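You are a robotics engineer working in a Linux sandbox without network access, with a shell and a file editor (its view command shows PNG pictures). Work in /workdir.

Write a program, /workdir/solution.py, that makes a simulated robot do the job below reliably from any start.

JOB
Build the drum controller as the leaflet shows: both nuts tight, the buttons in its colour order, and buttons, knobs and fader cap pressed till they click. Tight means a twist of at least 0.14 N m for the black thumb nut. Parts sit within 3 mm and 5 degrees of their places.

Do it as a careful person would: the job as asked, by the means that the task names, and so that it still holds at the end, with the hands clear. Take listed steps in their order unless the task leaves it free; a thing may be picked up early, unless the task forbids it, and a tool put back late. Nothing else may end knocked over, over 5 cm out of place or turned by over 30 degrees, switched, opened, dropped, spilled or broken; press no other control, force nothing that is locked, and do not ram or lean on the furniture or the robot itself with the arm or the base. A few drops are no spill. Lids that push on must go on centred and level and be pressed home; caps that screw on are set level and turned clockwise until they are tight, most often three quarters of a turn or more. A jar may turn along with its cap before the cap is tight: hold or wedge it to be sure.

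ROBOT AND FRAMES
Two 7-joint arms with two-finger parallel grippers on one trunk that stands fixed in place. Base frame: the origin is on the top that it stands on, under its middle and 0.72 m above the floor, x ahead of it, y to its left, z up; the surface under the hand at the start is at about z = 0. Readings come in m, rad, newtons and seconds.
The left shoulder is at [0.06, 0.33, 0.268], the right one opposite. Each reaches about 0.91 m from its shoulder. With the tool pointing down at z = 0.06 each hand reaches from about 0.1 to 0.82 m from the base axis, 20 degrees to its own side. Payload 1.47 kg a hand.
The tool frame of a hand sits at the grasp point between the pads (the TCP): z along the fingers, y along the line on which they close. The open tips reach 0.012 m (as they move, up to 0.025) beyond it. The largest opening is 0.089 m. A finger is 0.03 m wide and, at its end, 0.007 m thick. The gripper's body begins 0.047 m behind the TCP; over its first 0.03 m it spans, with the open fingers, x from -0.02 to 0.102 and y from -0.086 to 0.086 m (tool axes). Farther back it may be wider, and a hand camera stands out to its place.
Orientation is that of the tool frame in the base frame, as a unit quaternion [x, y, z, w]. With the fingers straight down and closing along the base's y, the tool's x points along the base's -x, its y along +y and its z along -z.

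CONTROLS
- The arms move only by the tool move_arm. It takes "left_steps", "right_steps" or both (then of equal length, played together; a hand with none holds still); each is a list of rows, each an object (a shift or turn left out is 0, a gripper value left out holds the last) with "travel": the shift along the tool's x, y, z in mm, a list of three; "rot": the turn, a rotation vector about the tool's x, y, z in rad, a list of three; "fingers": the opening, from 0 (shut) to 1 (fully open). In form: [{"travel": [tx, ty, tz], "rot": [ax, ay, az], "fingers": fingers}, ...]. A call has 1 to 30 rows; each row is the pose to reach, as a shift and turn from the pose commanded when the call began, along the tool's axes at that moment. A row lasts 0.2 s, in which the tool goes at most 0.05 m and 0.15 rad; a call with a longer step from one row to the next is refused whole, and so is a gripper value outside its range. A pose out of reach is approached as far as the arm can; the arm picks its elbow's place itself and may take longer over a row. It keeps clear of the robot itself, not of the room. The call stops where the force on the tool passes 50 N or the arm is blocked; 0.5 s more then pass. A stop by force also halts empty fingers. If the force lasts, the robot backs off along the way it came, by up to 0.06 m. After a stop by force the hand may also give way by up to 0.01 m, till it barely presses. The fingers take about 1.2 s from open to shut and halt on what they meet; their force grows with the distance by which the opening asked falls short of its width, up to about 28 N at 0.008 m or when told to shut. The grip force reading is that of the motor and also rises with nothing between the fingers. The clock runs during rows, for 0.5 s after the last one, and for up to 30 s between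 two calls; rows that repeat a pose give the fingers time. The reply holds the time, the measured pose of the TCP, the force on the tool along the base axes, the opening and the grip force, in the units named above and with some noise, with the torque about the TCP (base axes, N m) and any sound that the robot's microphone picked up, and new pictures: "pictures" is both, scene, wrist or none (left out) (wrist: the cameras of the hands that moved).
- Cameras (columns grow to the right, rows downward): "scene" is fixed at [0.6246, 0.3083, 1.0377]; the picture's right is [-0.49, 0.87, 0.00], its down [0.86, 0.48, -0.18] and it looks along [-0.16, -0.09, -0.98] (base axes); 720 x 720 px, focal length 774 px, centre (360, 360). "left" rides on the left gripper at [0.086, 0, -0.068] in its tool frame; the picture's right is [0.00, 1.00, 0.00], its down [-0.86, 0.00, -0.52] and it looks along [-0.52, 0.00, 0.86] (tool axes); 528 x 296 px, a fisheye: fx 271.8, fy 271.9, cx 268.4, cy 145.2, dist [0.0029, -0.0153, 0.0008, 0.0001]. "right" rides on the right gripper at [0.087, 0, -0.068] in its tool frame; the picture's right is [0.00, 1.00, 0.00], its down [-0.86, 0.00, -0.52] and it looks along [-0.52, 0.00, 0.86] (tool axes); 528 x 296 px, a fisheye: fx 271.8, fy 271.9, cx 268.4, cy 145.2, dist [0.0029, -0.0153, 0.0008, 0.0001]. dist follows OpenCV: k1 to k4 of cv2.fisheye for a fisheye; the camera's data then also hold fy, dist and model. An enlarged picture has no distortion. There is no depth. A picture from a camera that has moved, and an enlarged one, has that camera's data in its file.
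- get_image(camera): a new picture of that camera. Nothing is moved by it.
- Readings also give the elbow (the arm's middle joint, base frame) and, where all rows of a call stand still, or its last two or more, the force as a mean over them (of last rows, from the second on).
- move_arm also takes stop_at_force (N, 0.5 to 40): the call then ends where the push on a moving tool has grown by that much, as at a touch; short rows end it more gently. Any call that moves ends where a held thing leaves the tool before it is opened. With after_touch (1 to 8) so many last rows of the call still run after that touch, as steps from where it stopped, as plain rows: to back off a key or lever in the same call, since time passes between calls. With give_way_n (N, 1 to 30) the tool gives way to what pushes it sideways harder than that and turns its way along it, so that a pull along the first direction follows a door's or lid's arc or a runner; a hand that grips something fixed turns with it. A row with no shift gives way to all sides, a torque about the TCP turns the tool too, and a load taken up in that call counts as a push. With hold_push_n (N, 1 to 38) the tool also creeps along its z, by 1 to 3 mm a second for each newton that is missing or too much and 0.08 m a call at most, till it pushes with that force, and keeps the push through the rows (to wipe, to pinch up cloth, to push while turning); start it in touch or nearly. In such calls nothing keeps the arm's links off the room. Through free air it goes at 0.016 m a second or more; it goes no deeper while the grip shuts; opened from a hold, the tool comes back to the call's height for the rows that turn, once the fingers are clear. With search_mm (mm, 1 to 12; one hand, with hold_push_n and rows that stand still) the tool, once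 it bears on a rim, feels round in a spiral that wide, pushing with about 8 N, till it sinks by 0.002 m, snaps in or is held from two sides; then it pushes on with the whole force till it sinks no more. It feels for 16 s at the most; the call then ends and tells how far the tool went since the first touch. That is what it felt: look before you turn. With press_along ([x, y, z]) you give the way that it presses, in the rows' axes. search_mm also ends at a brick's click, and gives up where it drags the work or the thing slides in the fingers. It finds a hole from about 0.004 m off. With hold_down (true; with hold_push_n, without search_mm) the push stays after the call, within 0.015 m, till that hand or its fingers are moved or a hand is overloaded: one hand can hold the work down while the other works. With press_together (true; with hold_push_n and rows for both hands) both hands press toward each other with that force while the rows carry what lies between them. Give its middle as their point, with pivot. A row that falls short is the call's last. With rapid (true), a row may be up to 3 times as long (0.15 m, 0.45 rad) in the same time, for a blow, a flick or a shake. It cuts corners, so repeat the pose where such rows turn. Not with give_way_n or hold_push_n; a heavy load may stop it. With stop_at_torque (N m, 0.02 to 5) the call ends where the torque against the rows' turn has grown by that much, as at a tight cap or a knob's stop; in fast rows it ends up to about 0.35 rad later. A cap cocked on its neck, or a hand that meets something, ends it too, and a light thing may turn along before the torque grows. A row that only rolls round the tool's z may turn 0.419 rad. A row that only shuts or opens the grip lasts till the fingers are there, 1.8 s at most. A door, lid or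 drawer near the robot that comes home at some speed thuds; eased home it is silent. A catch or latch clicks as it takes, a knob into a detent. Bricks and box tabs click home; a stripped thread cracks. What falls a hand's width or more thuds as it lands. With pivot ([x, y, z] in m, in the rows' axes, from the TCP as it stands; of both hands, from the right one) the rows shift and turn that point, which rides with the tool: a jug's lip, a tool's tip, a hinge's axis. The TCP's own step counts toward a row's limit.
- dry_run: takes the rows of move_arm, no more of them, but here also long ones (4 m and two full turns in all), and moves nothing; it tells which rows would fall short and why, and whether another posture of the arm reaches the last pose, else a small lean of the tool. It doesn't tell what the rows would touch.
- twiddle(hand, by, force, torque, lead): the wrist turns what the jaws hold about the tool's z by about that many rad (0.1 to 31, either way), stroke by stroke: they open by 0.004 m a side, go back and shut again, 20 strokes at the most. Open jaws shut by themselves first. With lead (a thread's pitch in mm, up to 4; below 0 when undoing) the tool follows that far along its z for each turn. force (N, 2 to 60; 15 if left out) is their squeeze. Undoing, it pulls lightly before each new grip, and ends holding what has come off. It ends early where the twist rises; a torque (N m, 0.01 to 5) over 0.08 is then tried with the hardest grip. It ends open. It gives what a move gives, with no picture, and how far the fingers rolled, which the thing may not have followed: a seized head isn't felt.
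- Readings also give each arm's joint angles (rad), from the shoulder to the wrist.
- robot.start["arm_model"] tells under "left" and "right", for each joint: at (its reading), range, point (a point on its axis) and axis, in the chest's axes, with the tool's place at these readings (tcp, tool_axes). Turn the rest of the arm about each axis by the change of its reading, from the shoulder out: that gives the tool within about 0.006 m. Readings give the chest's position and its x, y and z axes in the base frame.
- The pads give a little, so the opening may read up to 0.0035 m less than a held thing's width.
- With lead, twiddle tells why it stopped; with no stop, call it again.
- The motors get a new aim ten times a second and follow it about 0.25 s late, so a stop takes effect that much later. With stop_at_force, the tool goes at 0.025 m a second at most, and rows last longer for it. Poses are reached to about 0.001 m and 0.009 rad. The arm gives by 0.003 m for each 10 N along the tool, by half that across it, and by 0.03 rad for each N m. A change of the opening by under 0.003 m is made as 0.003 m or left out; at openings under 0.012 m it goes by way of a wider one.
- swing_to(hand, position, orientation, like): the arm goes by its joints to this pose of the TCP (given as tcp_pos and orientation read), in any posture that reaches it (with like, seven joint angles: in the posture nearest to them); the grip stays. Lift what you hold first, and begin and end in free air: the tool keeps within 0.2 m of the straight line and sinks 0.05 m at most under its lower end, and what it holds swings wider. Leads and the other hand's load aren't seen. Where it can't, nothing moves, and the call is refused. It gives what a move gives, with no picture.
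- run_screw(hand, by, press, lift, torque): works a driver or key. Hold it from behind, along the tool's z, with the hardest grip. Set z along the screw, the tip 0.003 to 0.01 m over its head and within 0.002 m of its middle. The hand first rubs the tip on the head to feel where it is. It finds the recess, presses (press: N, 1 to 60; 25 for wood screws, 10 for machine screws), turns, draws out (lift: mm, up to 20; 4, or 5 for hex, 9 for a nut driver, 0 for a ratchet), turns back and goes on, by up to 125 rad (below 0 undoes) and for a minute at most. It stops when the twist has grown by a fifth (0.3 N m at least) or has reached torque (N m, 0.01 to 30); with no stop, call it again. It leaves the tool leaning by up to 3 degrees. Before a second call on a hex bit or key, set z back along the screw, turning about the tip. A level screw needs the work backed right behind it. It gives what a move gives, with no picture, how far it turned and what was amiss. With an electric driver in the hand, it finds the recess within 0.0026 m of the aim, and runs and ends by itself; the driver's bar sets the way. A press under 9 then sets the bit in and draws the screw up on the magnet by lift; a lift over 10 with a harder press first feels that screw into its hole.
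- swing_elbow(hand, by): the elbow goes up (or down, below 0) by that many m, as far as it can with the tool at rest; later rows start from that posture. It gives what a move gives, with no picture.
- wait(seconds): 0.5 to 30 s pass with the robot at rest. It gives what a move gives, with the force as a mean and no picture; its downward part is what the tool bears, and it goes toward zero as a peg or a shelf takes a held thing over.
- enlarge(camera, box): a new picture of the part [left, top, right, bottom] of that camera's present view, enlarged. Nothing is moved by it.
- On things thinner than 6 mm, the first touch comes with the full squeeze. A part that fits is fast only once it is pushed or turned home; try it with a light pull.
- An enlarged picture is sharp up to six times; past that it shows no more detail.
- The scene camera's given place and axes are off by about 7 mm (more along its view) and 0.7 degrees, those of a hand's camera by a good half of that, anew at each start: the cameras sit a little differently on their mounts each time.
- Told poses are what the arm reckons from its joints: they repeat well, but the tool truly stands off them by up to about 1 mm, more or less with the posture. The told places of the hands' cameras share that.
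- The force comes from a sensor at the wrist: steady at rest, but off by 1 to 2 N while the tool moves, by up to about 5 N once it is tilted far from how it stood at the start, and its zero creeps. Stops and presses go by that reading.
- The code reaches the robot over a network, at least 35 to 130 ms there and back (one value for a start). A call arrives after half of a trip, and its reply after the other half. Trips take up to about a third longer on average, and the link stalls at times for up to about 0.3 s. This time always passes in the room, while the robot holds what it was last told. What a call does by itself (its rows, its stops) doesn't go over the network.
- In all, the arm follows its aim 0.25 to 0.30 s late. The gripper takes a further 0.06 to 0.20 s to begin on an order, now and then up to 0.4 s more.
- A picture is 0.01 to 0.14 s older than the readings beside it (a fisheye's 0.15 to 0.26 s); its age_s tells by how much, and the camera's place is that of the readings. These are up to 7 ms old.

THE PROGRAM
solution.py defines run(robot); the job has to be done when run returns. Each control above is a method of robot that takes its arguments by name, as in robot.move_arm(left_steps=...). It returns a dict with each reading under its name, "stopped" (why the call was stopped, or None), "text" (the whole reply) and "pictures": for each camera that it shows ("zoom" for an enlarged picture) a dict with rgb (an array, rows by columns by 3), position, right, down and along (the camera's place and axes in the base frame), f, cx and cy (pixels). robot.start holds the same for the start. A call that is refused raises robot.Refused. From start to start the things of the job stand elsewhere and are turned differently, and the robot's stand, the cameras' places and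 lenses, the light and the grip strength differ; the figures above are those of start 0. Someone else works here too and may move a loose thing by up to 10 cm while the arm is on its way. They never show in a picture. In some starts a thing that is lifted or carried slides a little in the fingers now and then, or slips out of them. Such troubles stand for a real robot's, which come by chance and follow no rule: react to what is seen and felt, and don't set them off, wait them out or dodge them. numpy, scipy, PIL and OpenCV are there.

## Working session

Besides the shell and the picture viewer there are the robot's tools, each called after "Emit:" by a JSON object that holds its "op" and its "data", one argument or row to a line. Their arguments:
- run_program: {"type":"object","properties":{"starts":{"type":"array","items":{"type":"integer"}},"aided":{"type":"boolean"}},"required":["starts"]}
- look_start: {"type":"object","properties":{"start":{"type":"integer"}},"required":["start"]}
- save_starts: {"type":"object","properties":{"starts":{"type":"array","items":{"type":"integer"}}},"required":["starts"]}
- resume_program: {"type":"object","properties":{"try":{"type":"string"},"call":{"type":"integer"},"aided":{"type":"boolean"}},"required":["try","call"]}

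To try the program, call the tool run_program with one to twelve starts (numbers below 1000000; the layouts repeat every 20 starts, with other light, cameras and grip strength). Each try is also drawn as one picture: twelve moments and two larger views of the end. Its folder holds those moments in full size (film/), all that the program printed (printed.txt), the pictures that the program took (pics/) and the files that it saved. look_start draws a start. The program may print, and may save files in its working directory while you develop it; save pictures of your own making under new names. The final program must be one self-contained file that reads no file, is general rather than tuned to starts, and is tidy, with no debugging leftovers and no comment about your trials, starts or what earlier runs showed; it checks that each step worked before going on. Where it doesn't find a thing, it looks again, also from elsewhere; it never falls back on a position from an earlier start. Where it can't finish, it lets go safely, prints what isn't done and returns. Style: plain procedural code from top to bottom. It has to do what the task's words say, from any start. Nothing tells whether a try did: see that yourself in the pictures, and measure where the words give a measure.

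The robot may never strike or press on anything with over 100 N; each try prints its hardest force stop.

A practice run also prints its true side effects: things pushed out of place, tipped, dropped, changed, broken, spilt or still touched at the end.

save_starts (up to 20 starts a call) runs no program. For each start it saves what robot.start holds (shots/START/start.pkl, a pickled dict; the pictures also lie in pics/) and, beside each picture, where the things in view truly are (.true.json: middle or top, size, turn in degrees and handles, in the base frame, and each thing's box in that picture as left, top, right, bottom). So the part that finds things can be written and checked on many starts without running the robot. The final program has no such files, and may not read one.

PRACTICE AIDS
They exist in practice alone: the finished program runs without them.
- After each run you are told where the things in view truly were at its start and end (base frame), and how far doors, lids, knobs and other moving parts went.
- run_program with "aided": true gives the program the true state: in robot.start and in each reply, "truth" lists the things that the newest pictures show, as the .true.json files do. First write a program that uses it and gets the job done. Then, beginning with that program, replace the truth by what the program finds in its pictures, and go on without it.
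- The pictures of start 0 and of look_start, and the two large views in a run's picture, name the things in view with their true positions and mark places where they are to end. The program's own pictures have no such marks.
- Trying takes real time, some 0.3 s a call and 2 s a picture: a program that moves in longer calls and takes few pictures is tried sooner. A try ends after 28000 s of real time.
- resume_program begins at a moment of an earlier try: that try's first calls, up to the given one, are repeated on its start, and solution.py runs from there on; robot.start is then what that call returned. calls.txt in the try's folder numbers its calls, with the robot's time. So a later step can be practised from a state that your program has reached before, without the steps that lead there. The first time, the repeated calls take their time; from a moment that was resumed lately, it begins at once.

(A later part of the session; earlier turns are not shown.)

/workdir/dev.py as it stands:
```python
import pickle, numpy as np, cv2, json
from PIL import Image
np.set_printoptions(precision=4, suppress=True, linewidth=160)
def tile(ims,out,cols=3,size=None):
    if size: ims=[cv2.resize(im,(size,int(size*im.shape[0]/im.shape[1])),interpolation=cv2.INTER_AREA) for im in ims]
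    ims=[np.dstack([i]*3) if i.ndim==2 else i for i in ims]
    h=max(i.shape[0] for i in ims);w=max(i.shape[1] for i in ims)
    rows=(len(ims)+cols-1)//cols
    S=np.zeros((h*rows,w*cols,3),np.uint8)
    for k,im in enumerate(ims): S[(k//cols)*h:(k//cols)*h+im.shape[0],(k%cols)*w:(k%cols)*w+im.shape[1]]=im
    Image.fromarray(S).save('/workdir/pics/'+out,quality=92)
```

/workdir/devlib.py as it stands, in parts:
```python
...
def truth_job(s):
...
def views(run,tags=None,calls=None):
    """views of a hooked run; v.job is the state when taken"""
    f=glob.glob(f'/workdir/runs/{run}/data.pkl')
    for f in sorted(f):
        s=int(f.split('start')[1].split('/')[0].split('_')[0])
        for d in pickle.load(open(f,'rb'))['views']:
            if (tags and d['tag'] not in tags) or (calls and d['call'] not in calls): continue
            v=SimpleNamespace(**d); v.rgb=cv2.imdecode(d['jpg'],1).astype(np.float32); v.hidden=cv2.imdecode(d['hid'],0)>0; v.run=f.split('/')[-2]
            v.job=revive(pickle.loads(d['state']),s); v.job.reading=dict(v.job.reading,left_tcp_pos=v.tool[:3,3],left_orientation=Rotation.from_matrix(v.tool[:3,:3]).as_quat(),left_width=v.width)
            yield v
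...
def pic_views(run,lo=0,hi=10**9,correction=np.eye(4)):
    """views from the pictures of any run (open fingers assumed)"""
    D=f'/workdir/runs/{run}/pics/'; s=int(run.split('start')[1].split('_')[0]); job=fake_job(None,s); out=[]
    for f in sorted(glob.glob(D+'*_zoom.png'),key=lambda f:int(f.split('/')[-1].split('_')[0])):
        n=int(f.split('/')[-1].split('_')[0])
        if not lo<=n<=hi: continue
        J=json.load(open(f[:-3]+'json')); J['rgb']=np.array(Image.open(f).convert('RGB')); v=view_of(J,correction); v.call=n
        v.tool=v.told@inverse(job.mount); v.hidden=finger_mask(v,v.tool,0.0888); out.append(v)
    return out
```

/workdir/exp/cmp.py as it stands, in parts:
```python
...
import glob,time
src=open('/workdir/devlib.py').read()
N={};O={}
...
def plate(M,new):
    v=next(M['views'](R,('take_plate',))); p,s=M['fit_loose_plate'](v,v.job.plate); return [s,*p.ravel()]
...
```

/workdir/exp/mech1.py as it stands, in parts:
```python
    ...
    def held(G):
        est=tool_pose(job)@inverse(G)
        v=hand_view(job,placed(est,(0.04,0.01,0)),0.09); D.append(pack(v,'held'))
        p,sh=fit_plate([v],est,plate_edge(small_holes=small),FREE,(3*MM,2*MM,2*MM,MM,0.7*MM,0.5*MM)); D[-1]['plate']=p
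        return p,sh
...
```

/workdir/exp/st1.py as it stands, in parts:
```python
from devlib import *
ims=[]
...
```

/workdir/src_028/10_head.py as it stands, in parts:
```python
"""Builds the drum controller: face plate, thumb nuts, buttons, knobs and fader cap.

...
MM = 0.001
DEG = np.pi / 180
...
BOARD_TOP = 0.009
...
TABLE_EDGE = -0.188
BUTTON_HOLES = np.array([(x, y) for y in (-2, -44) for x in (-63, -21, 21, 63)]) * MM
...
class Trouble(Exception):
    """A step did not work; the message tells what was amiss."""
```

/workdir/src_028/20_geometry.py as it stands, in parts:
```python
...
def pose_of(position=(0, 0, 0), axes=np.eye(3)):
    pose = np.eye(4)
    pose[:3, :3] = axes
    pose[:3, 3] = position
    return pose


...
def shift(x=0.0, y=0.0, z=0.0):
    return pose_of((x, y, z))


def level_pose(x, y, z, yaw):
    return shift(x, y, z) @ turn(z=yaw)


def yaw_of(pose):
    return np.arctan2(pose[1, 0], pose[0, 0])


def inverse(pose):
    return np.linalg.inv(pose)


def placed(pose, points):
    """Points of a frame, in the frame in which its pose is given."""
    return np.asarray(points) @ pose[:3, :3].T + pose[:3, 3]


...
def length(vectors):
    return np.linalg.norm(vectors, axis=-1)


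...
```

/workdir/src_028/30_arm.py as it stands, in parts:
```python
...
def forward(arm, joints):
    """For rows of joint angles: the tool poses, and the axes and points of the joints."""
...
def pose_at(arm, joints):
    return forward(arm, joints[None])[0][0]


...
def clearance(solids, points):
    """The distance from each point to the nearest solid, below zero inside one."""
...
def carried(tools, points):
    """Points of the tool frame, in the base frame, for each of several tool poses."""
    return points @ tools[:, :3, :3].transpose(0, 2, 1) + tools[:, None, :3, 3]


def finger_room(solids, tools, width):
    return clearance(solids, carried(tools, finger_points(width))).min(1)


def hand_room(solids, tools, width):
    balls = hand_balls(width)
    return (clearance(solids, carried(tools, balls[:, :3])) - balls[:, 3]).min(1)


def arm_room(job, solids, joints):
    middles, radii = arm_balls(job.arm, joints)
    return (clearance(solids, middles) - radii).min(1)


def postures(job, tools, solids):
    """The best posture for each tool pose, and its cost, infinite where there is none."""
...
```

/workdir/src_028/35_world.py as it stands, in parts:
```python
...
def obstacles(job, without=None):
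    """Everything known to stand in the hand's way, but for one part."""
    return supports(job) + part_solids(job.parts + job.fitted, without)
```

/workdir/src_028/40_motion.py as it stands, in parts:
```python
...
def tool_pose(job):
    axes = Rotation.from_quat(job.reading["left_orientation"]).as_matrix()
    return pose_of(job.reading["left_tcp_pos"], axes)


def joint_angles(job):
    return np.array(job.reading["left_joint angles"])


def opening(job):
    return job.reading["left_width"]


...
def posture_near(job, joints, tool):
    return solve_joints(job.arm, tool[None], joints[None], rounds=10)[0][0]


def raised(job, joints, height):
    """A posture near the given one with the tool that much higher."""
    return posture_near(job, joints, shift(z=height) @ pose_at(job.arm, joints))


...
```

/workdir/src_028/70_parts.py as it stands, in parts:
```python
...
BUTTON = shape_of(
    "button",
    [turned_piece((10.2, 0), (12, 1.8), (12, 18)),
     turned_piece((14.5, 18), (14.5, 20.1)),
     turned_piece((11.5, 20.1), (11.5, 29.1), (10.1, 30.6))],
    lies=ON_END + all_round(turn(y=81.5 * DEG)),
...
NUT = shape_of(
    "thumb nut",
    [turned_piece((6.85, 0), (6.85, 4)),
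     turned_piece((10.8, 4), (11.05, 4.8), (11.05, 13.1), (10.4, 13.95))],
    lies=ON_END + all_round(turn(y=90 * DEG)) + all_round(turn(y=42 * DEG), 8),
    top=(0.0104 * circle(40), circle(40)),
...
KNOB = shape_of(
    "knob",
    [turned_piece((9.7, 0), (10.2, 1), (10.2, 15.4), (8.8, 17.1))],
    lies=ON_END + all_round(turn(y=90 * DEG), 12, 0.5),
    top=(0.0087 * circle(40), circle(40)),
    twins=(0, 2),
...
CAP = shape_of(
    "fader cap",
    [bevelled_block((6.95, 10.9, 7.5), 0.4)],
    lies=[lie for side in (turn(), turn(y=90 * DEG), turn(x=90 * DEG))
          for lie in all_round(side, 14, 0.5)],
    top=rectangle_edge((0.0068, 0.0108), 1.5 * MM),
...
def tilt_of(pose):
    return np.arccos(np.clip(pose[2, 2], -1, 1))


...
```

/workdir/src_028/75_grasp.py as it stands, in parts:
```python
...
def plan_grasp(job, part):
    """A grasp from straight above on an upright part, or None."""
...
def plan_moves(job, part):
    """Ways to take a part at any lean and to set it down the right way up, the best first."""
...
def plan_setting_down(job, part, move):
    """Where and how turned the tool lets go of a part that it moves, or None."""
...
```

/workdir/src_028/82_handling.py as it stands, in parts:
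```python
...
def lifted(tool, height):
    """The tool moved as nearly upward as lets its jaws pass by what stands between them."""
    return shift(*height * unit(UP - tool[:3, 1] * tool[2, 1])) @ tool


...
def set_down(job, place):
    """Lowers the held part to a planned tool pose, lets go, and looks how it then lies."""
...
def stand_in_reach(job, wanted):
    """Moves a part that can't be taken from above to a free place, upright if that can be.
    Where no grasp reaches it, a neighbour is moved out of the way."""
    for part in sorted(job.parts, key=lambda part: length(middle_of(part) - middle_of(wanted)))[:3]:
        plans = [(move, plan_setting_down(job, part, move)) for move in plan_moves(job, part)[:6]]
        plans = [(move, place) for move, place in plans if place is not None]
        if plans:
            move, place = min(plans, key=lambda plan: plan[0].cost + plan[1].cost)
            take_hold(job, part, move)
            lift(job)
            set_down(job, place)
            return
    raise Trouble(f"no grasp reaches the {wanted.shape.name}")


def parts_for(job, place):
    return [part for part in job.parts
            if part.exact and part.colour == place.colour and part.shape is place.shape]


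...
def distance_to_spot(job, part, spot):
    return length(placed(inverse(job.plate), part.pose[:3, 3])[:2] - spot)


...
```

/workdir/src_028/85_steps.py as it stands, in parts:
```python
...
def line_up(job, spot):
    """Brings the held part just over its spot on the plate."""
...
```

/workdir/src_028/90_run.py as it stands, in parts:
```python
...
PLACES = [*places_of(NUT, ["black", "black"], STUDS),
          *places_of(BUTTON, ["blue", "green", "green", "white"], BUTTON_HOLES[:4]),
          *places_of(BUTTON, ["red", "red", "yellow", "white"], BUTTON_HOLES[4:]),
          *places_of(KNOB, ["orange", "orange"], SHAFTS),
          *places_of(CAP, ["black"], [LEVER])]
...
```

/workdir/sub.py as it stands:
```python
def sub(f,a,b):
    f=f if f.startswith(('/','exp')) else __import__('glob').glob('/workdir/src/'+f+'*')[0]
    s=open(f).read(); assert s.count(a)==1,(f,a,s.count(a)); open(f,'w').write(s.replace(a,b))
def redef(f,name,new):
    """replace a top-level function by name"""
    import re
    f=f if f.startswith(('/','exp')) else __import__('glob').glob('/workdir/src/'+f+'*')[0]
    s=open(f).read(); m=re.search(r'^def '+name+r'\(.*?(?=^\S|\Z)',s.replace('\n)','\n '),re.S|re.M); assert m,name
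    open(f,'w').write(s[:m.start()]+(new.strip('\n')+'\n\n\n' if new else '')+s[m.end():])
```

View /workdir/pics/st1.png

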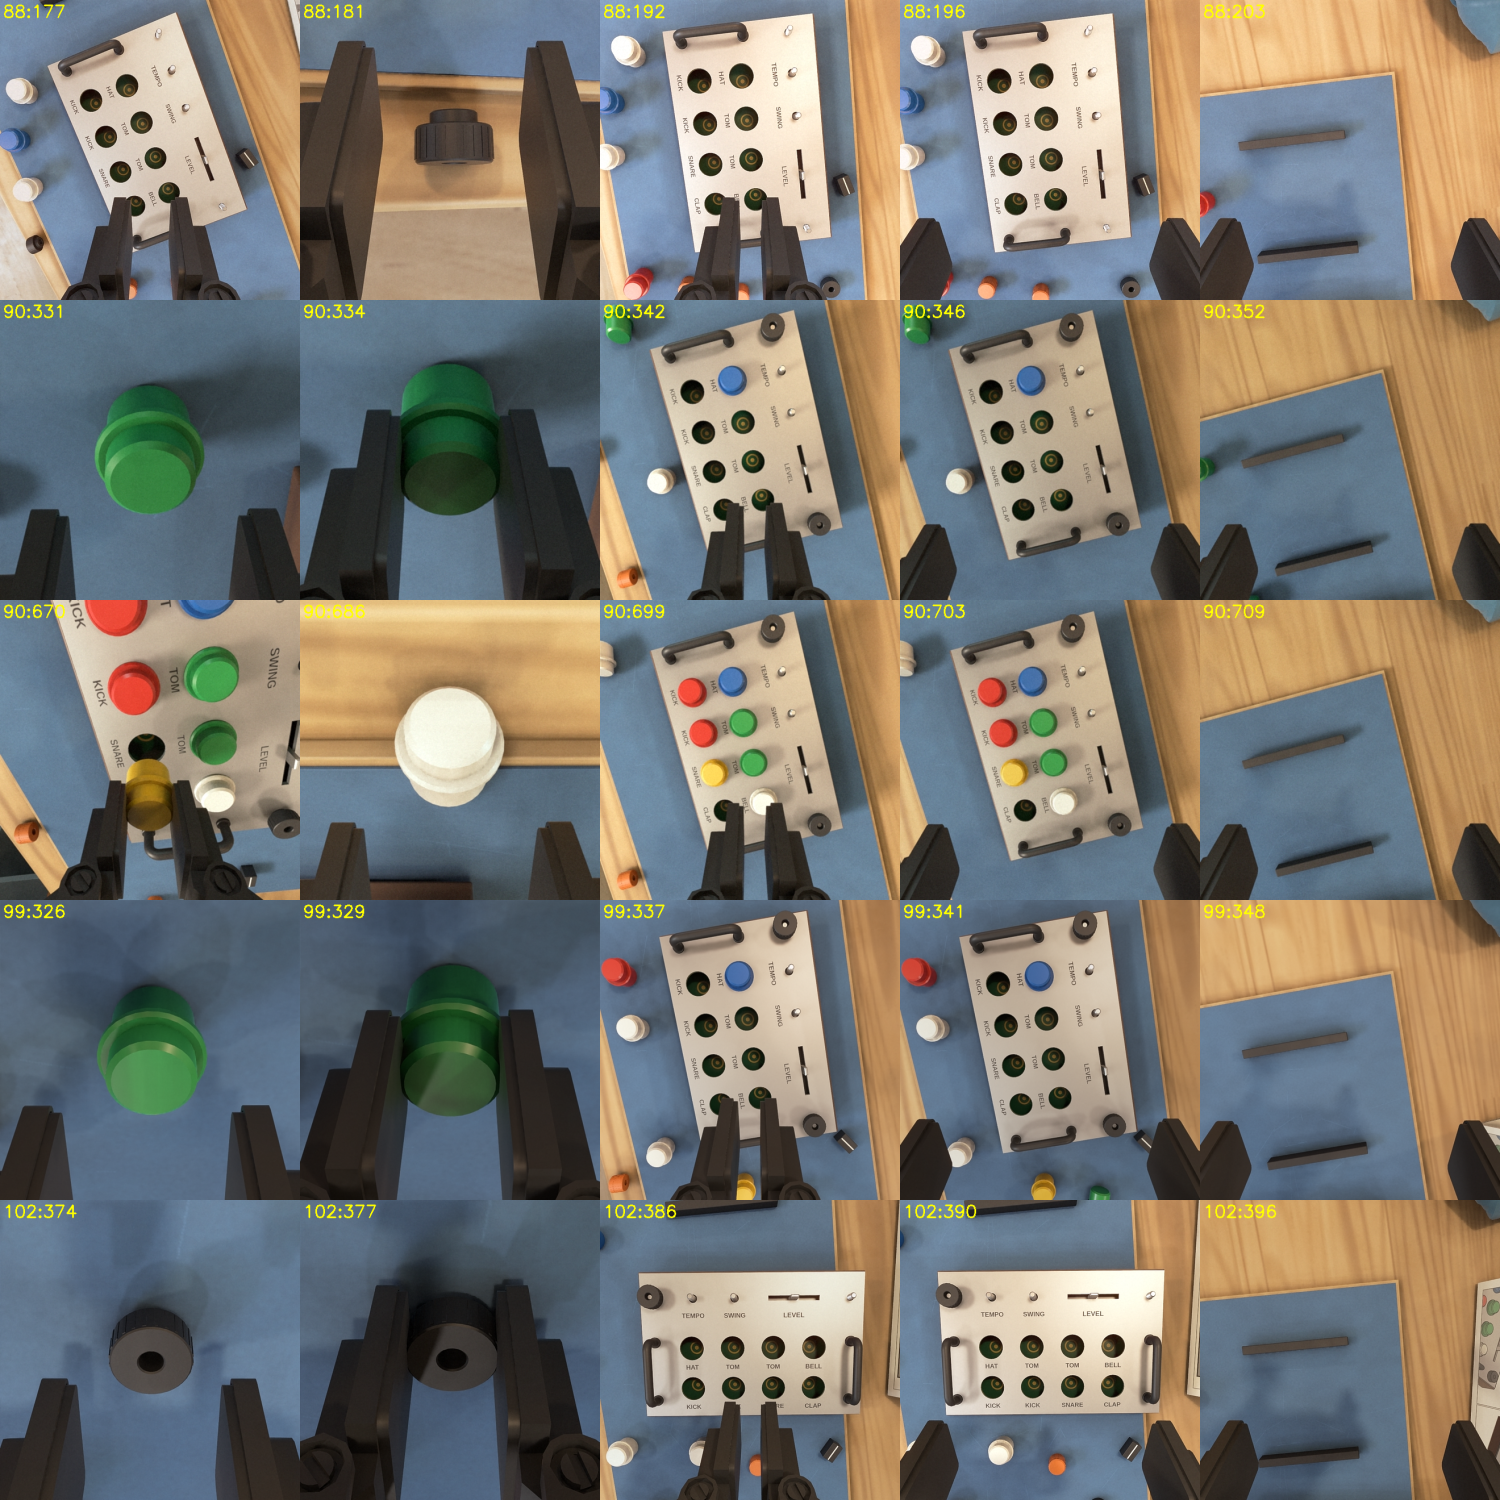

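```bash
cd /workdir && ls -t exp | head -70 | tr '\n' ' '; grep -l "def swing\|way_is_clear\|travel(" exp/*.py
```

```text
st1.py fin1.py pl9.py col3.py col2.py col.pkl col1.py g9.py g8.py g7.py g6.py hooks.py cmp.py g5.py r65.py revive.py g4.py g3.py g2.py g1.py w1.py plan.py inject.py groups.py s4.py p1.py s3.py s2.py s1.py quick.py v8.py v11.py v10.py v9.py mech2.py inst.pkl v6.py v7.py v5.py v4.py v3.py v2.py v1.py collect.py mech1.py geo5.py measure.py dev0.py geo4.py odd.py e3.py geo3.py geo2.py d1.npy geo1.py e2.py e1.py lib0.py exp/lib0.py
exp/measure.py
exp/mech1.py
exp/p1.py
```

```bash
cd /workdir && cat exp/p1.py; cat > exp/carry1.py <<'E'
from devlib import *
import sys
# kinematic mock: records the joint path of every carry
PATHS=[]
def put(job,joints,width=None):
    T=pose_at(job.arm,joints)
    job.reading=dict(job.reading,left_tcp_pos=T[:3,3],left_orientation=Rotation.from_matrix(T[:3,:3]).as_quat(),**{'left_joint angles':joints}); job.aim=T
    if width is not None: job.reading['left_width']=width
def swing(job,joints,goal,halvings=4):
    if job.held is not None: job.path.append((joint_angles(job),joints))
    put(job,joints)
def rest(job,s=1): return 0
class Stop(Exception): pass
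def check_grip(job): raise Stop
def hold(job,part,g):
    up=lifted(g.tool,0.035); put(job,posture_near(job,g.joints,up),g.width)
    job.held,job.in_tool=part,inverse(g.tool)@part.pose; job.parts=[p for p in job.parts if p is not part]; job.path=[]
def record(job,s,kind):
    P=[];W=[]
    for a,b in job.path:
        J=a+np.linspace(0,1,21)[:,None]*(b-a)
        P.append(carried(forward(job.arm,J)[0],placed(job.in_tool,job.held.shape.middle)[None])[:,0]); W.append(np.full(21,(0.8+1.5*np.abs(b-a).max())/21))
    P=np.vstack(P)
    PATHS.append(dict(s=s,kind=kind,name=job.held.shape.name,W=np.hstack(W),board=placed(inverse(job.board),P),plate=placed(inverse(job.plate),P),n=len(job.path),pp=inverse(job.board)@job.plate))
def simulate(s):
    job,T=truth_job(s); job.laid=True
    for place in PLACES:
        for _ in range(3):
            part=min(parts_for(job,place),key=lambda p:distance_to_spot(job,p,place.spot))
            g=plan_grasp(job,part)
            if g is not None: break
            plans=[(m,plan_setting_down(job,part,m)) for m in plan_moves(job,part)[:6]]
            plans=[(m,p) for m,p in plans if p is not None]
            if not plans: print(s,'no plan',part.shape.name); return
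            m,pl=min(plans,key=lambda p:p[0].cost+p[1].cost)
            hold(job,part,m)
            try: set_down(job,pl)
            except Stop: pass
            record(job,s,'right'); p=pl.tool@job.in_tool
            part.pose=level_pose(*p[:2,3],BOARD_TOP,yaw_of(p)) if tilt_of(p)<0.6 else p; part.moved=True; job.parts.append(part); job.held=None
        if g is None: print(s,'no grasp'); return
        hold(job,part,g)
        try: line_up(job,place.spot)
        except Stop: pass
        record(job,s,'fit'); part.pose=job.plate@shift(*place.spot,part.shape.seat); job.fitted.append(part); job.held=None
def report(out):
    im=np.full((2*620,1000,3),40,np.uint8)
    for k,kind in enumerate(('right','fit')):
        Q=[p for p in PATHS if p['kind']==kind]
        W=np.hstack([p['W'] for p in Q]); B=np.vstack([p['board'] for p in Q]); L=np.vstack([p['plate'] for p in Q]); nut=np.hstack([np.full(len(p['W']),p['name']=='thumb nut') for p in Q])
        hole=length(L[:,None,:2]-BUTTON_HOLES).min(1)
        print(kind,len(Q),'time %.0f'%W.sum(),'beyond edge %.3f'%(W[B[:,1]<TABLE_EDGE].sum()/W.sum()),'over ledge %.3f'%(W[B[:,1]<-0.15].sum()/W.sum()),'within 7cm %.3f'%(W[B[:,1]<-0.12].sum()/W.sum()),'z mean %.3f'%np.average(B[:,2],weights=W),'z>.1 %.3f z>.15 %.3f'%tuple(W[B[:,2]>h].sum()/W.sum() for h in(.1,.15)),'nut near holes %.3f'%(W[nut&(hole<0.025)].sum()/W.sum()))
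        uv=lambda p:(int(500+p[0]*1100),int(k*620+270-p[1]*1100))
        cv2.rectangle(im,uv((-.35,-.15)),uv((.35,.15)),(80,120,200),1); cv2.line(im,uv((-.45,TABLE_EDGE)),uv((.45,TABLE_EDGE)),(255,255,255),1)
        for p in Q:
            for a,b in zip(p['board'],p['board'][1:]):
                h=np.clip((a[2]-0.04)/0.11,0,1); cv2.line(im,uv(a),uv(b),(int(255*h),int(255*(1-h)),60),1)
    Image.fromarray(im).save('pics/'+out)
E
cat > exp/carry2.py <<'E'
exec(open('exp/carry1.py').read().replace('from devlib import *',open('devlib.py').read()))
for s in range(20): simulate(s)
report('carry.png')
E
time timeout 570 python3 -c "exec(open('exp/carry2.py').read())"
```

```text
def run(robot):
    np.set_printoptions(precision=2,suppress=True,linewidth=200)
    job=SimpleNamespace(robot=robot,reading=robot.start,sounds=''); job.aim=tool_pose(job)
    revive_job(job,'019_start52',245)
    j0=joint_angles(job); T0=tool_pose(job)
    global command
    c0=command; seq=[]
    def command(job,name,**k):
        try: r=c0(job,name,**k)
        except Trouble: seq.append('x'); raise
        seq.append(name[0]+('!' if r.get('stopped') else '')); return r
    def show(w,j):
        print(w,''.join(seq),joint_angles(job),j,'w',opening(job)); seq.clear()
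    rng=np.random.default_rng(1)
    for k in range(30):
        try:
            if k==0: look_down_at(job,job.plate[:3,3],0.3); show('look',0); continue
            while True:
                if k%3==1: T=shift(0.06+0.16*np.cos(a:=rng.uniform(-1,0.3)),0.33+0.16*np.sin(a),0.1)@hand_down(rng.uniform(0,7))
                elif k%3==2: T=shift(rng.uniform(0.25,0.65),rng.uniform(0.1,0.35),0.12)@turn(z=rng.uniform(0,7))@hand_down(0,rng.uniform(30,60)*DEG)
                else: T=shift(0.45,0.2,0.12)@hand_down(rng.uniform(0,7))
                (j,),(c,)=rate_tools(job,T[None],0.03,None)
                if c<3: break
            travel(job,T,j); show(k,j)
        except Trouble as e: show(str(e),j)Traceback (most recent call last):
  File "<string>", line 1, in <module>
    exec(open('exp/carry2.py').read())
    ~~~~^^^^^^^^^^^^^^^^^^^^^^^^^^^^^^
  File "<string>", line 2, in <module>
  File "<string>", line 128, in simulate
  File "/workdir/src/82_handling.py", line 96, in set_down
    carry(job, shift(z=0.03) @ place.tool, place.joints)
    ~~~~~^^^^^^^^^^^^^^^^^^^^^^^^^^^^^^^^^^^^^^^^^^^^^^^
  File "/workdir/src/82_handling.py", line 81, in carry
    travel(job, goal, posture_near(job, joints, goal), load)
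    ~~~~~~^^^^^^^^^^^^^^^^^^^^^^^^^^^^^^^^^^^^^^^^^^^^^^^^^^
  File "/workdir/src/40_motion.py", line 136, in travel
    raise Trouble("no clear way leads to a pose")
Trouble: no clear way leads to a pose

real	0m4.721s
user	0m4.740s
sys	0m0.180s
```

```bash
cd /workdir && cat > exp/carry2.py <<'E'
exec(open('exp/carry1.py').read().replace('from devlib import *',open('devlib.py').read()))
_t=travel
def travel(job,goal,joints=None,load=np.zeros((1,3))):
    try: _t(job,goal,joints,load)
    except Trouble as e:
        np.set_printoptions(precision=3,suppress=True)
        print(e,job.held.shape.name,joint_angles(job),joints,tool_pose(job)[:3,3],goal[:3,3]); pickle.dump((job.board,),open('/tmp/x.pkl','wb')); raise
for s in range(20):
    try: simulate(s)
    except Trouble: print('in',s)
report('carry.png')
E
time timeout 570 python3 -c "exec(open('exp/carry2.py').read())"
```

```text
no clear way leads to a pose thumb nut [-0.176 -0.304 -0.038  2.883  0.39   0.674  0.97 ] [ 1.176  0.526  0.203  2.963  0.996 -1.217  0.275] [0.327 0.348 0.065] [0.313 0.102 0.067]
in 0
no clear way leads to a pose knob [ 0.984 -0.43   1.125  3.059 -0.524  0.928  2.259] [ 1.002  0.144 -0.007  2.331 -0.031  1.039  0.069] [0.158 0.169 0.067] [0.254 0.041 0.072]
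in 18
right 132 time 459 beyond edge 0.173 over ledge 0.286 within 7cm 0.343 z mean 0.066 z>.1 0.128 z>.15 0.021 nut near holes 0.002
fit 246 time 811 beyond edge 0.000 over ledge 0.002 within 7cm 0.011 z mean 0.086 z>.1 0.226 z>.15 0.008 nut near holes 0.019
real	5m58.692s
user	5m56.500s
sys	0m2.328s
```

View /workdir/pics/carry.png

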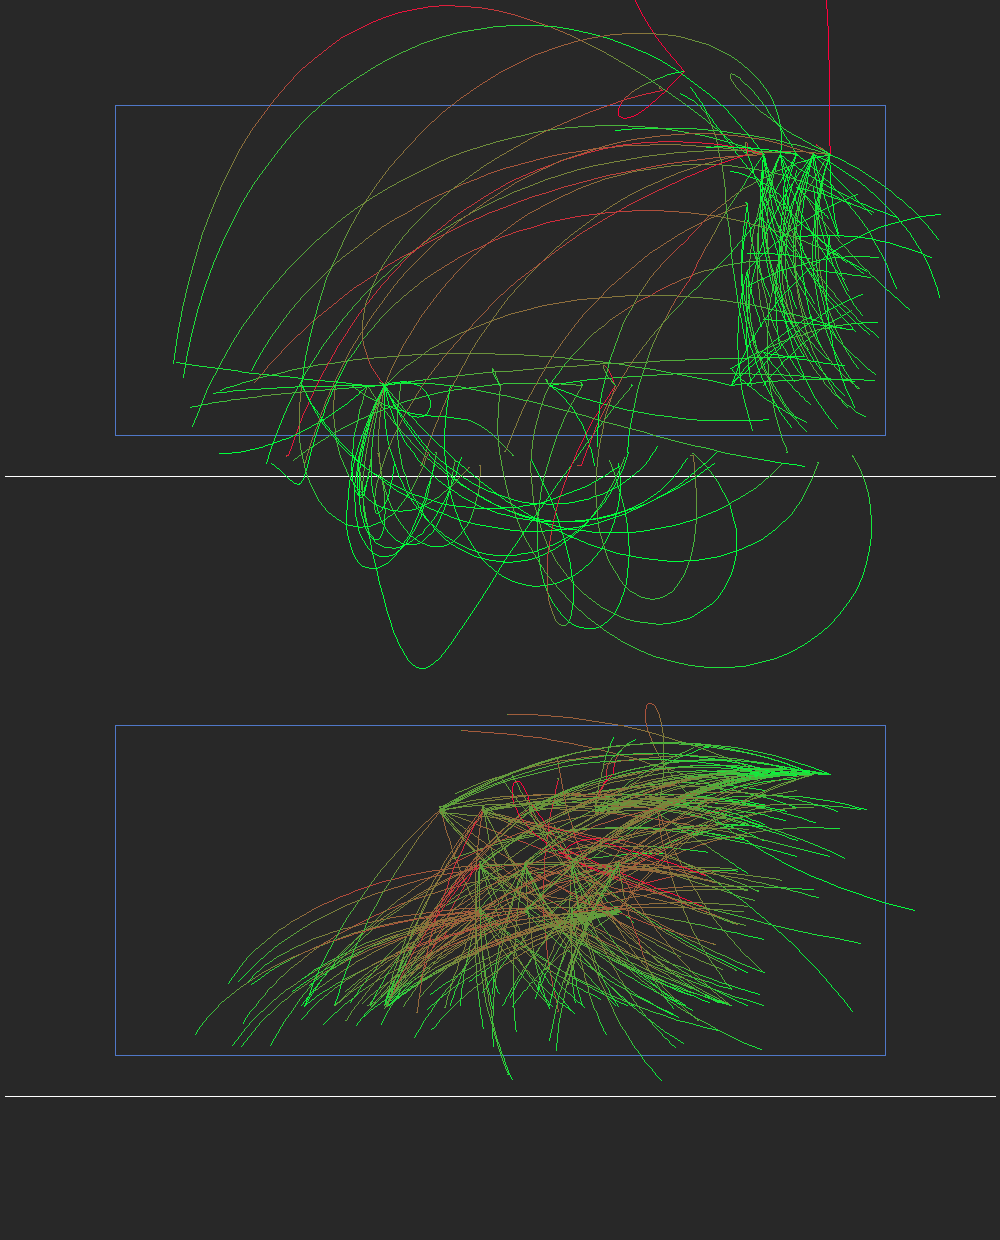

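```bash
cd /workdir; for f in runs/027*/log.txt; do echo -n "$(grep -c ' stand_in_reach' $f) "; done; echo; grep -h -A1 " stand_in_reach" runs/027_start7[2-6]/log.txt runs/027_start8*/log.txt | grep take_hold | sed 's/\[[a-z].*t[0-9]*\] lean/lean/' | cut -c14-140; cat > exp/carry3.py <<'E'
from devlib import *
for s in (1,2,3):
    job,T=truth_job(s); job.laid=True
    print(s,[(p.shape.name[:3],round(tilt_of(p.pose)/DEG),plan_grasp(job,p) is not None) for p in job.parts])
E
python3 -c "exec(open('exp/carry3.py').read())"
```

```text
9 7 7 6 10 1 7 4 3 7 7 6 
  take_hold black thumb nut [200. 208.  16.] t0 s0.84 lean 20 w22 cost 0.8 drop 0.0 right 0
  take_hold blue button [291. 267.  24.] t0 s0.82 lean 15 w29 cost 0.1 drop 0.0 right 0
  take_hold green button [241. 359.  24.] t0 s0.88 lean 25 w29 cost 0.4 drop 0.0 right 0
  take_hold white button [290. 362.  24.] t0 s0.74 lean 15 w29 cost 0.1 drop 0.0 right 0
  take_hold red button [544. 418.  14.] t82 s0.81 lean 35 w29 cost 1.3 drop 0.0 right 72
  take_hold red button [724. 430.  14.] t81 s0.85 lean 45 w29 cost 1.3 drop 0.0 right 82
  take_hold yellow button [214. 140.  24.] t0 s0.76  lean 10 w29 cost 0.1 drop 0.0 right 0
  take_hold yellow button [267. 188.  24.] t0 s0.72 lean 10 w29 cost 0.1 drop 0.0 right 0
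  take_hold orange knob [219. 263.  18.] t0 s0.65 lean 25 w20 cost 1.0 drop 0.0 right 0
  take_hold black thumb nut [308. 298.  16.] t0 s0.82 lean 10 w22 cost 0.4 drop 0.0 right 0
  take_hold blue button [901. 193.  24.] t0 s0.76 lean 40 w29 cost 1.0 drop 0.0 right 0
  take_hold red button [837. 210.  24.] t0 s0.85 lean 20 w29 cost 0.2 drop 0.0 right 0
  take_hold red button [270. 224.  24.] t0 s0.79 lean 15 w29 cost 0.1 drop 0.0 right 0
  take_hold orange knob [307. 337.  18.] t0 s0.70 lean 15 w20 cost 0.6 drop 0.0 right 0
  take_hold black fader cap [401.   9.   8.] t179 s0.71 lean 50 w14 cost 4.0 drop 0.0 right 82
  take_hold black fader cap [286. 102.  20.] t90 s0.67 lean 35 w14 cost 4.7 drop 0.0 right 80
  take_hold black thumb nut [201. 255.  16.] t0 s0.78 lean 25 w22 cost 1.0 drop 0.0 right 0
  take_hold blue button [272. 342.  24.] t0 s0.78 lean 20 w29 cost 0.2 drop 0.0 right 0
  take_hold green button [523. 364.  14.] t81 s0.79 lean 25 w29 cost 1.4 drop 0.0 right 72
  take_hold green button [376. 368.  14.] t82 s0.83 lean 25 w29 cost 1.4 drop 0.0 right 72
  take_hold white button [262. 247.  24.] t0 s0.79 lean 15 w29 cost 0.2 drop 0.0 right 0
  take_hold white button [809. 288.  24.] t0 s0.85 lean 10 w29 cost 0.1 drop 0.0 right 0
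  take_hold orange knob [139. 160.   9.] t0 s0.76 lean 20 w20 cost 1.0 drop 0.0 right 0
  take_hold black thumb nut [217. 259.  16.] t0 s0.77 lean 25 w22 cost 0.9 drop 0.0 right 0
  take_hold blue button [272. 223.  24.] t0 s0.85 lean 15 w29 cost 0.1 drop 0.0 right 0
  take_hold green button [759. 327.  14.] t82 s0.82 lean 15 w29 cost 2.2 drop 0.0 right 67
  take_hold green button [283. 314.  24.] t0 s0.88 lean 15 w29 cost 0.2 drop 0.0 right 0
  take_hold white button [628. 345.  14.] t81 s0.75 lean 30 w29 cost 1.4 drop 0.0 right 72
  take_hold orange knob [229. 218.  18.] t0 s0.86 lean 20 w20 cost 0.8 drop 0.0 right 0
  take_hold black thumb nut [290. 407.  11.] t89 s0.75 lean 15 w22 cost 4.4 drop 1.7 right 69
  take_hold black thumb nut [141. 182.  10.] t89 s0.73 lean 35 w22 cost 17.1 drop 0.0 right 0
  take_hold black thumb nut [250. 132.  20.] t88 s0.73 lean 15 w22 cost 6.1 drop 1.7 right 69
  take_hold blue button [551. 425.  14.] t81 s0.58 lean 25 w29 cost 1.4 drop 0.0 right 72
  take_hold white button [377. 425.  14.] t82 s0.76 lean 25 w29 cost 1.4 drop 0.0 right 72
  take_hold white button [224. 337.  24.] t0 s0.86 lean 25 w29 cost 0.5 drop 0.0 right 0
  take_hold red button [228. 287.  24.] t0 s0.87 lean 25 w29 cost 0.5 drop 0.0 right 0
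  take_hold yellow button [166. 401.  14.] t81 s0.80 lean 40 w29 cost 1.6 drop 0.0 right 72
  take_hold orange knob [185. 241.  18.] t0 s0.75 lean 30 w20 cost 1.2 drop 0.0 right 0
  take_hold black fader cap [361.  81.   7.] t91 s0.73 lean 15 w22 cost 4.5 drop 0.0 right 72
  take_hold black thumb nut [326. 337.  11.] t89 s0.70 lean 40 w22 cost 5.5 drop 3.5 right 70
  take_hold red button [798. 262.  24.] t0 s0.88 lean 10 w29 cost 0.1 drop 0.0 right 0
  take_hold orange knob [236. 230.  18.] t0 s0.88 lean 20 w20 cost 0.8 drop 0.0 right 0
  take_hold black thumb nut [244. 178.  16.] t0 s0.77 lean 15 w22 cost 0.5 drop 0.0 right 0
  take_hold black thumb nut [235. 294.  16.] t0 s0.72 lean 25 w22 cost 0.8 drop 0.0 right 0
  take_hold green button [111. 169.  15.] t0 s0.81 lean 25 w29 cost 0.5 drop 0.0 right 0
  take_hold white button [531. 366.  14.] t82 s0.75 lean 25 w29 cost 1.4 drop 0.0 right 72
  take_hold yellow button [181. 329.  24.] t0 s0.79 lean 35 w29 cost 0.9 drop 0.0 right 0
  take_hold orange knob [188. 251.  18.] t0 s0.70 lean 30 w20 cost 1.2 drop 0.0 right 0
  take_hold black fader cap [334.  27.  11.] t18 s0.75 lean 15 w22 cost 0.9 drop 0.0 right 18
  take_hold black thumb nut [149. 245.  11.] t88 s0.78 lean 35 w14 cost 21.0 drop 0.0 right 0
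  take_hold black thumb nut [234. 110.  20.] t88 s0.67 lean 15 w22 cost 4.4 drop 1.7 right 68
  take_hold green button [517. 339.  14.] t81 s0.83 lean 25 w29 cost 1.5 drop 0.0 right 72
  take_hold green button [220. 300.  24.] t0 s0.88 lean 30 w29 cost 0.5 drop 0.0 right 0
  take_hold red button [264. 234.  24.] t0 s0.89 lean 15 w29 cost 0.1 drop 0.0 right 0
  take_hold red button [797. 222.  24.] t0 s0.90 lean 10 w29 cost 0.1 drop 0.0 right 0
  take_hold orange knob [263. 355.  18.] t0 s0.88 lean 20 w20 cost 0.8 drop 0.0 right 0
  take_hold black thumb nut [192. 220.   7.] t0 s0.69 lean 25 w22 cost 0.9 drop 0.0 right 0
  take_hold white button [230. 276.  24.] t0 s0.69 lean 25 w29 cost 0.4 drop 0.0 right 0
  take_hold red button [864. 199.  24.] t0 s0.87 lean 25 w29 cost 0.5 drop 0.0 right 0
  take_hold yellow button [217. 129.  24.] t0 s0.83 lean 10 w29 cost 0.1 drop 0.0 right 0
  take_hold orange knob [269. 321.  18.] t0 s0.76 lean 20 w20 cost 0.8 drop 0.0 right 0
  take_hold black fader cap [442.  30.  16.] t0 s0.71 lean 5 w22 cost 1.2 drop 0.0 right 0
1 [('thu', 0, False), ('thu', 0, False), ('but', 0, True), ('but', 0, True), ('but', 0, False), ('but', 81, False), ('but', 0, True), ('but', 0, False), ('but', 0, True), ('but', 0, True), ('kno', 0, False), ('kno', 0, True), ('fad', 18, False)]
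2 [('thu', 90, False), ('thu', 0, True), ('but', 0, False), ('but', 0, True), ('but', 0, True), ('but', 0, True), ('but', 0, True), ('but', 0, False), ('but', 83, False), ('but', 0, True), ('kno', 0, True), ('kno', 0, False), ('fad', 0, True)]
3 [('thu', 0, True), ('thu', 0, False), ('but', 0, True), ('but', 0, False), ('but', 0, False), ('but', 0, True), ('but', 0, True), ('but', 0, True), ('but', 0, True), ('but', 0, False), ('kno', 0, True), ('kno', 0, False), ('fad', 0, False)]
```

```bash
cd /workdir && python3 - <<'E'
from sub import *
redef('40','way_is_clear','''
def way_is_clear(job, solids, way, load):
    """Whether the arm keeps its distance on a way through postures; near the ends it may be
    closer."""
    steps = np.linspace(0, len(way) - 1, 20 * len(way))
    joints = np.transpose([np.interp(steps, range(len(way)), joint) for joint in np.transpose(way)])
    tools = forward(job.arm, joints)[0]
    room = np.minimum.reduce([finger_room(solids, tools, opening(job)),
                              hand_room(solids, tools, opening(job)),
                              arm_room(job, solids, joints),
                              clearance(solids, carried(tools, load)).min(1)])
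    ramp = (63 * steps - 3) * MM
    needed = np.minimum(room[0] + ramp, room[-1] + ramp[::-1])
    return np.all(room > np.minimum(needed, 0.015))
''')
redef('40','travel','''
def straightened(job, way):
    """The way with more postures between, so that the tool keeps to straight lines and well
    back from the table's edge."""
    for _ in range(3):
        finer = way[:1]
        for start, end in zip(way, way[1:]):
            first, middle, last = forward(job.arm, np.array([start, (start + end) / 2, end]))[0]
            x, y, z = placed(inverse(job.board), (first + last)[:3, 3] / 2)
            wanted = pose_of(placed(job.board, (x, max(y, TABLE_EDGE + 0.08), z)), middle[:3, :3])
            if length((wanted - middle)[:3, 3]) > 0.025:
                finer.append(posture_near(job, (start + end) / 2, wanted))
            finer.append(end)
        way = finer
    return way


def ways_to(job, joints):
    """Lists of postures that lead to a posture, the low ways first. A held part goes straight
    if it can."""
    now = joint_angles(job)
    ways = [[now, joints]]
    for height in (0.03, 0.06, 0.1, 0.15, 0.22):
        first, last = raised(job, now, height), raised(job, joints, height)
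        ways += [[now, raised(job, (now + joints) / 2, height), joints], [now, first, joints],
                 [now, last, joints], [now, first, last, joints]]
    if job.held is not None:
        yield from (straightened(job, way) for way in ways)
    yield from ways


def travel(job, goal, joints=None, load=np.zeros((1, 3))):
    """Swings the tool to a pose in free air, over what stands between. The load is points in
    the tool frame."""
    solids = obstacles(job)
    if joints is None:
        (joints,), (cost,) = postures(job, goal[None], solids)
        if not np.isfinite(cost):
            raise Trouble("a pose is out of reach")
    way = next((way for way in ways_to(job, joints) if way_is_clear(job, solids, way, load)), None)
    if way is None:
        raise Trouble("no clear way leads to a pose")
    stops = []
    for a, b in zip(way, way[1:]):
        pieces = int(np.ceil(np.abs(b - a)[:6].max() / 1.2 + 1e-6))
        stops += [a + (b - a) * (i + 1) / pieces for i in range(pieces)]
    for stop in stops[:-1]:
        swing(job, stop, pose_at(job.arm, stop))
    swing(job, joints, goal)
''')
E
cat > exp/carry2.py <<'E'
# collects the carry problems (state, goal) for layouts lo..hi
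exec(open('exp/carry1.py').read().replace('from devlib import *',open('devlib.py').read()))
import copy
CASES=[]
def travel(job,goal,joints=None,load=np.zeros((1,3))):
    j=SimpleNamespace(**{k:v for k,v in vars(job).items() if k!='robot'}); j.reading={k:v for k,v in job.reading.items() if k!='pictures'}
    CASES.append((S,'right' if sys._getframe(2).f_code.co_name=='set_down' else 'fit',copy.deepcopy(j),goal,joints,load)); job.path=[(joint_angles(job),joints)]; put(job,joints)
k=int(sys.argv[1])
for S in range(k,20,2): simulate(S)
pickle.dump(CASES,open(f'exp/cases{k}.pkl','wb'))
E
cat > exp/carry4.py <<'E'
exec(open('exp/carry1.py').read().replace('from devlib import *',open('devlib.py').read()))
np.set_printoptions(precision=2,suppress=True,linewidth=200)
by={x.name:x for x in(BUTTON,NUT,KNOB,CAP)}
CASES=sum([pickle.load(open(f'exp/cases{k}.pkl','rb')) for k in(0,1)],[])
TT=[]
for n,(s,kind,job,goal,joints,load) in enumerate(CASES):
    for p in job.parts+job.fitted+[job.held]: p.shape=by[p.shape.name]
    job.path=[]; t=time.time(); j0=joint_angles(job)
    try: travel(job,goal,joints,load)
    except Trouble as e: print(n,s,kind,e,job.held.shape.name,j0,joints); continue
    TT.append(time.time()-t); record(job,s,kind); P=PATHS[-1]
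    if P['board'][:,1].min()<TABLE_EDGE or P['board'][:,2].max()>0.16: print(n,s,kind,P['name'],P['n'],P['board'].min(0),P['board'].max(0),j0,joints)
print('cpu mean/max',np.mean(TT),max(TT),'swings',{k:np.bincount([p['n'] for p in PATHS if p['kind']==k]) for k in('right','fit')})
report('carry.png')
E
export OMP_NUM_THREADS=1 OPENBLAS_NUM_THREADS=1; (timeout 400 python3 -c "exec(open('exp/carry2.py').read())" 0 & timeout 400 python3 -c "exec(open('exp/carry2.py').read())" 1; wait); time timeout 300 python3 -c "exec(open('exp/carry4.py').read())"
```

```text
1 0 right no clear way leads to a pose thumb nut [-0.18 -0.3  -0.04  2.88  0.39  0.67  0.97] [ 1.18  0.53  0.2   2.96  1.   -1.22  0.27]
39 4 right button 5 [ 0.03 -0.32  0.03] [ 0.22 -0.1   0.08] [-0.83 -0.21 -0.01  2.88  0.94  0.9   0.62] [-0.55  0.03  0.05  2.87 -1.1  -0.41  0.42]
63 6 fit button 3 [ 0.01 -0.05  0.05] [0.33 0.1  0.31] [ 1.28 -0.5  -0.57  2.89  2.74 -0.73  1.34] [ 0.27 -0.05 -0.    2.45 -0.    0.74  0.18]
93 8 fit fader cap 2 [0.09 0.07 0.04] [0.11 0.13 0.16] [ 0.62  0.26  0.02  2.2  -0.01  0.68 -0.78] [ 0.52  0.18 -0.01  2.18  0.    0.77  0.37]
114 12 right thumb nut 4 [-0.15 -0.1   0.04] [0.33 0.05 0.16] [ 0.68 -0.44  0.    2.92  0.04  1.01  0.06] [-0.05  1.01  0.    0.93  0.02  1.55  0.05]
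124 12 right button 11 [-0.15 -0.18  0.04] [-0.03 -0.1   0.19] [-0.49  0.57  0.09  1.77  0.46  1.22  0.69] [-0.2   0.54  0.1   2.31 -0.17 -0.51 -0.01]
140 14 right button 11 [ 0.03 -0.17  0.04] [ 0.1  -0.1   0.26] [-0.43  0.33  0.1   2.18  0.76  0.9   0.85] [-0.39  0.27  0.09  3.02 -0.56 -0.91 -0.14]
155 16 right thumb nut 2 [-0.18 -0.24  0.03] [ 0.2  -0.1   0.04] [-0.49 -0.36 -0.04  2.92  0.33  0.73  0.83] [-0.36  0.64  0.16  2.3  -0.35 -0.71 -0.03]
158 16 right thumb nut 5 [-0.18 -0.11  0.04] [0.26 0.21 0.17] [-0.01 -0.2   0.62  2.69 -2.68 -0.39 -0.64] [-0.38  0.66  0.17  2.3  -0.38 -0.74 -0.03]
170 16 right button 4 [-0.01 -0.36  0.04] [ 0.34 -0.09  0.08] [-1.17 -0.33 -0.01  2.95  0.34  1.18  0.27] [-0.37  0.07  0.11  2.82 -0.51 -0.31  0.22]
194 18 right no clear way leads to a pose knob [ 0.98 -0.43  1.12  3.06 -0.52  0.93  2.26] [ 1.    0.14 -0.01  2.33 -0.03  1.04  0.07]
339 15 right button 4 [-0.19 -0.17  0.04] [0.24 0.11 0.17] [-0.35  1.12  0.22  0.94  0.62  1.25 -1.92] [0.76 0.42 0.   1.99 0.02 1.38 0.02]
355 17 right thumb nut 6 [-0.1  -0.18  0.03] [ 0.28 -0.1   0.29] [-0.05 -0.43  0.04  2.98 -0.43  0.91 -0.62] [-0.41  1.08  0.15  1.    0.54  1.69 -2.36]
390 19 right knob 10 [-0.1  -0.22  0.04] [ 0.2  -0.1   0.06] [-0.2  -0.16 -0.02  2.75  0.26  0.64  0.96] [-0.07  0.67 -0.03  2.3  -0.51 -0.85  0.12]
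cpu mean/max 0.3237449239353238 4.656371593475342 swings {'right': array([ 0, 51, 29,  5, 19, 10,  2,  1,  1,  5,  5,  3,  3]), 'fit': array([  0,  25, 165,  59,   8,   2,   0,   0,   1])}
right 134 time 615 beyond edge 0.020 over ledge 0.069 within 7cm 0.149 z mean 0.067 z>.1 0.142 z>.15 0.029 nut near holes 0.003
fit 260 time 887 beyond edge 0.000 over ledge 0.002 within 7cm 0.014 z mean 0.086 z>.1 0.226 z>.15 0.006 nut near holes 0.019
real	2m15.421s
user	2m15.354s
sys	0m0.040s
```

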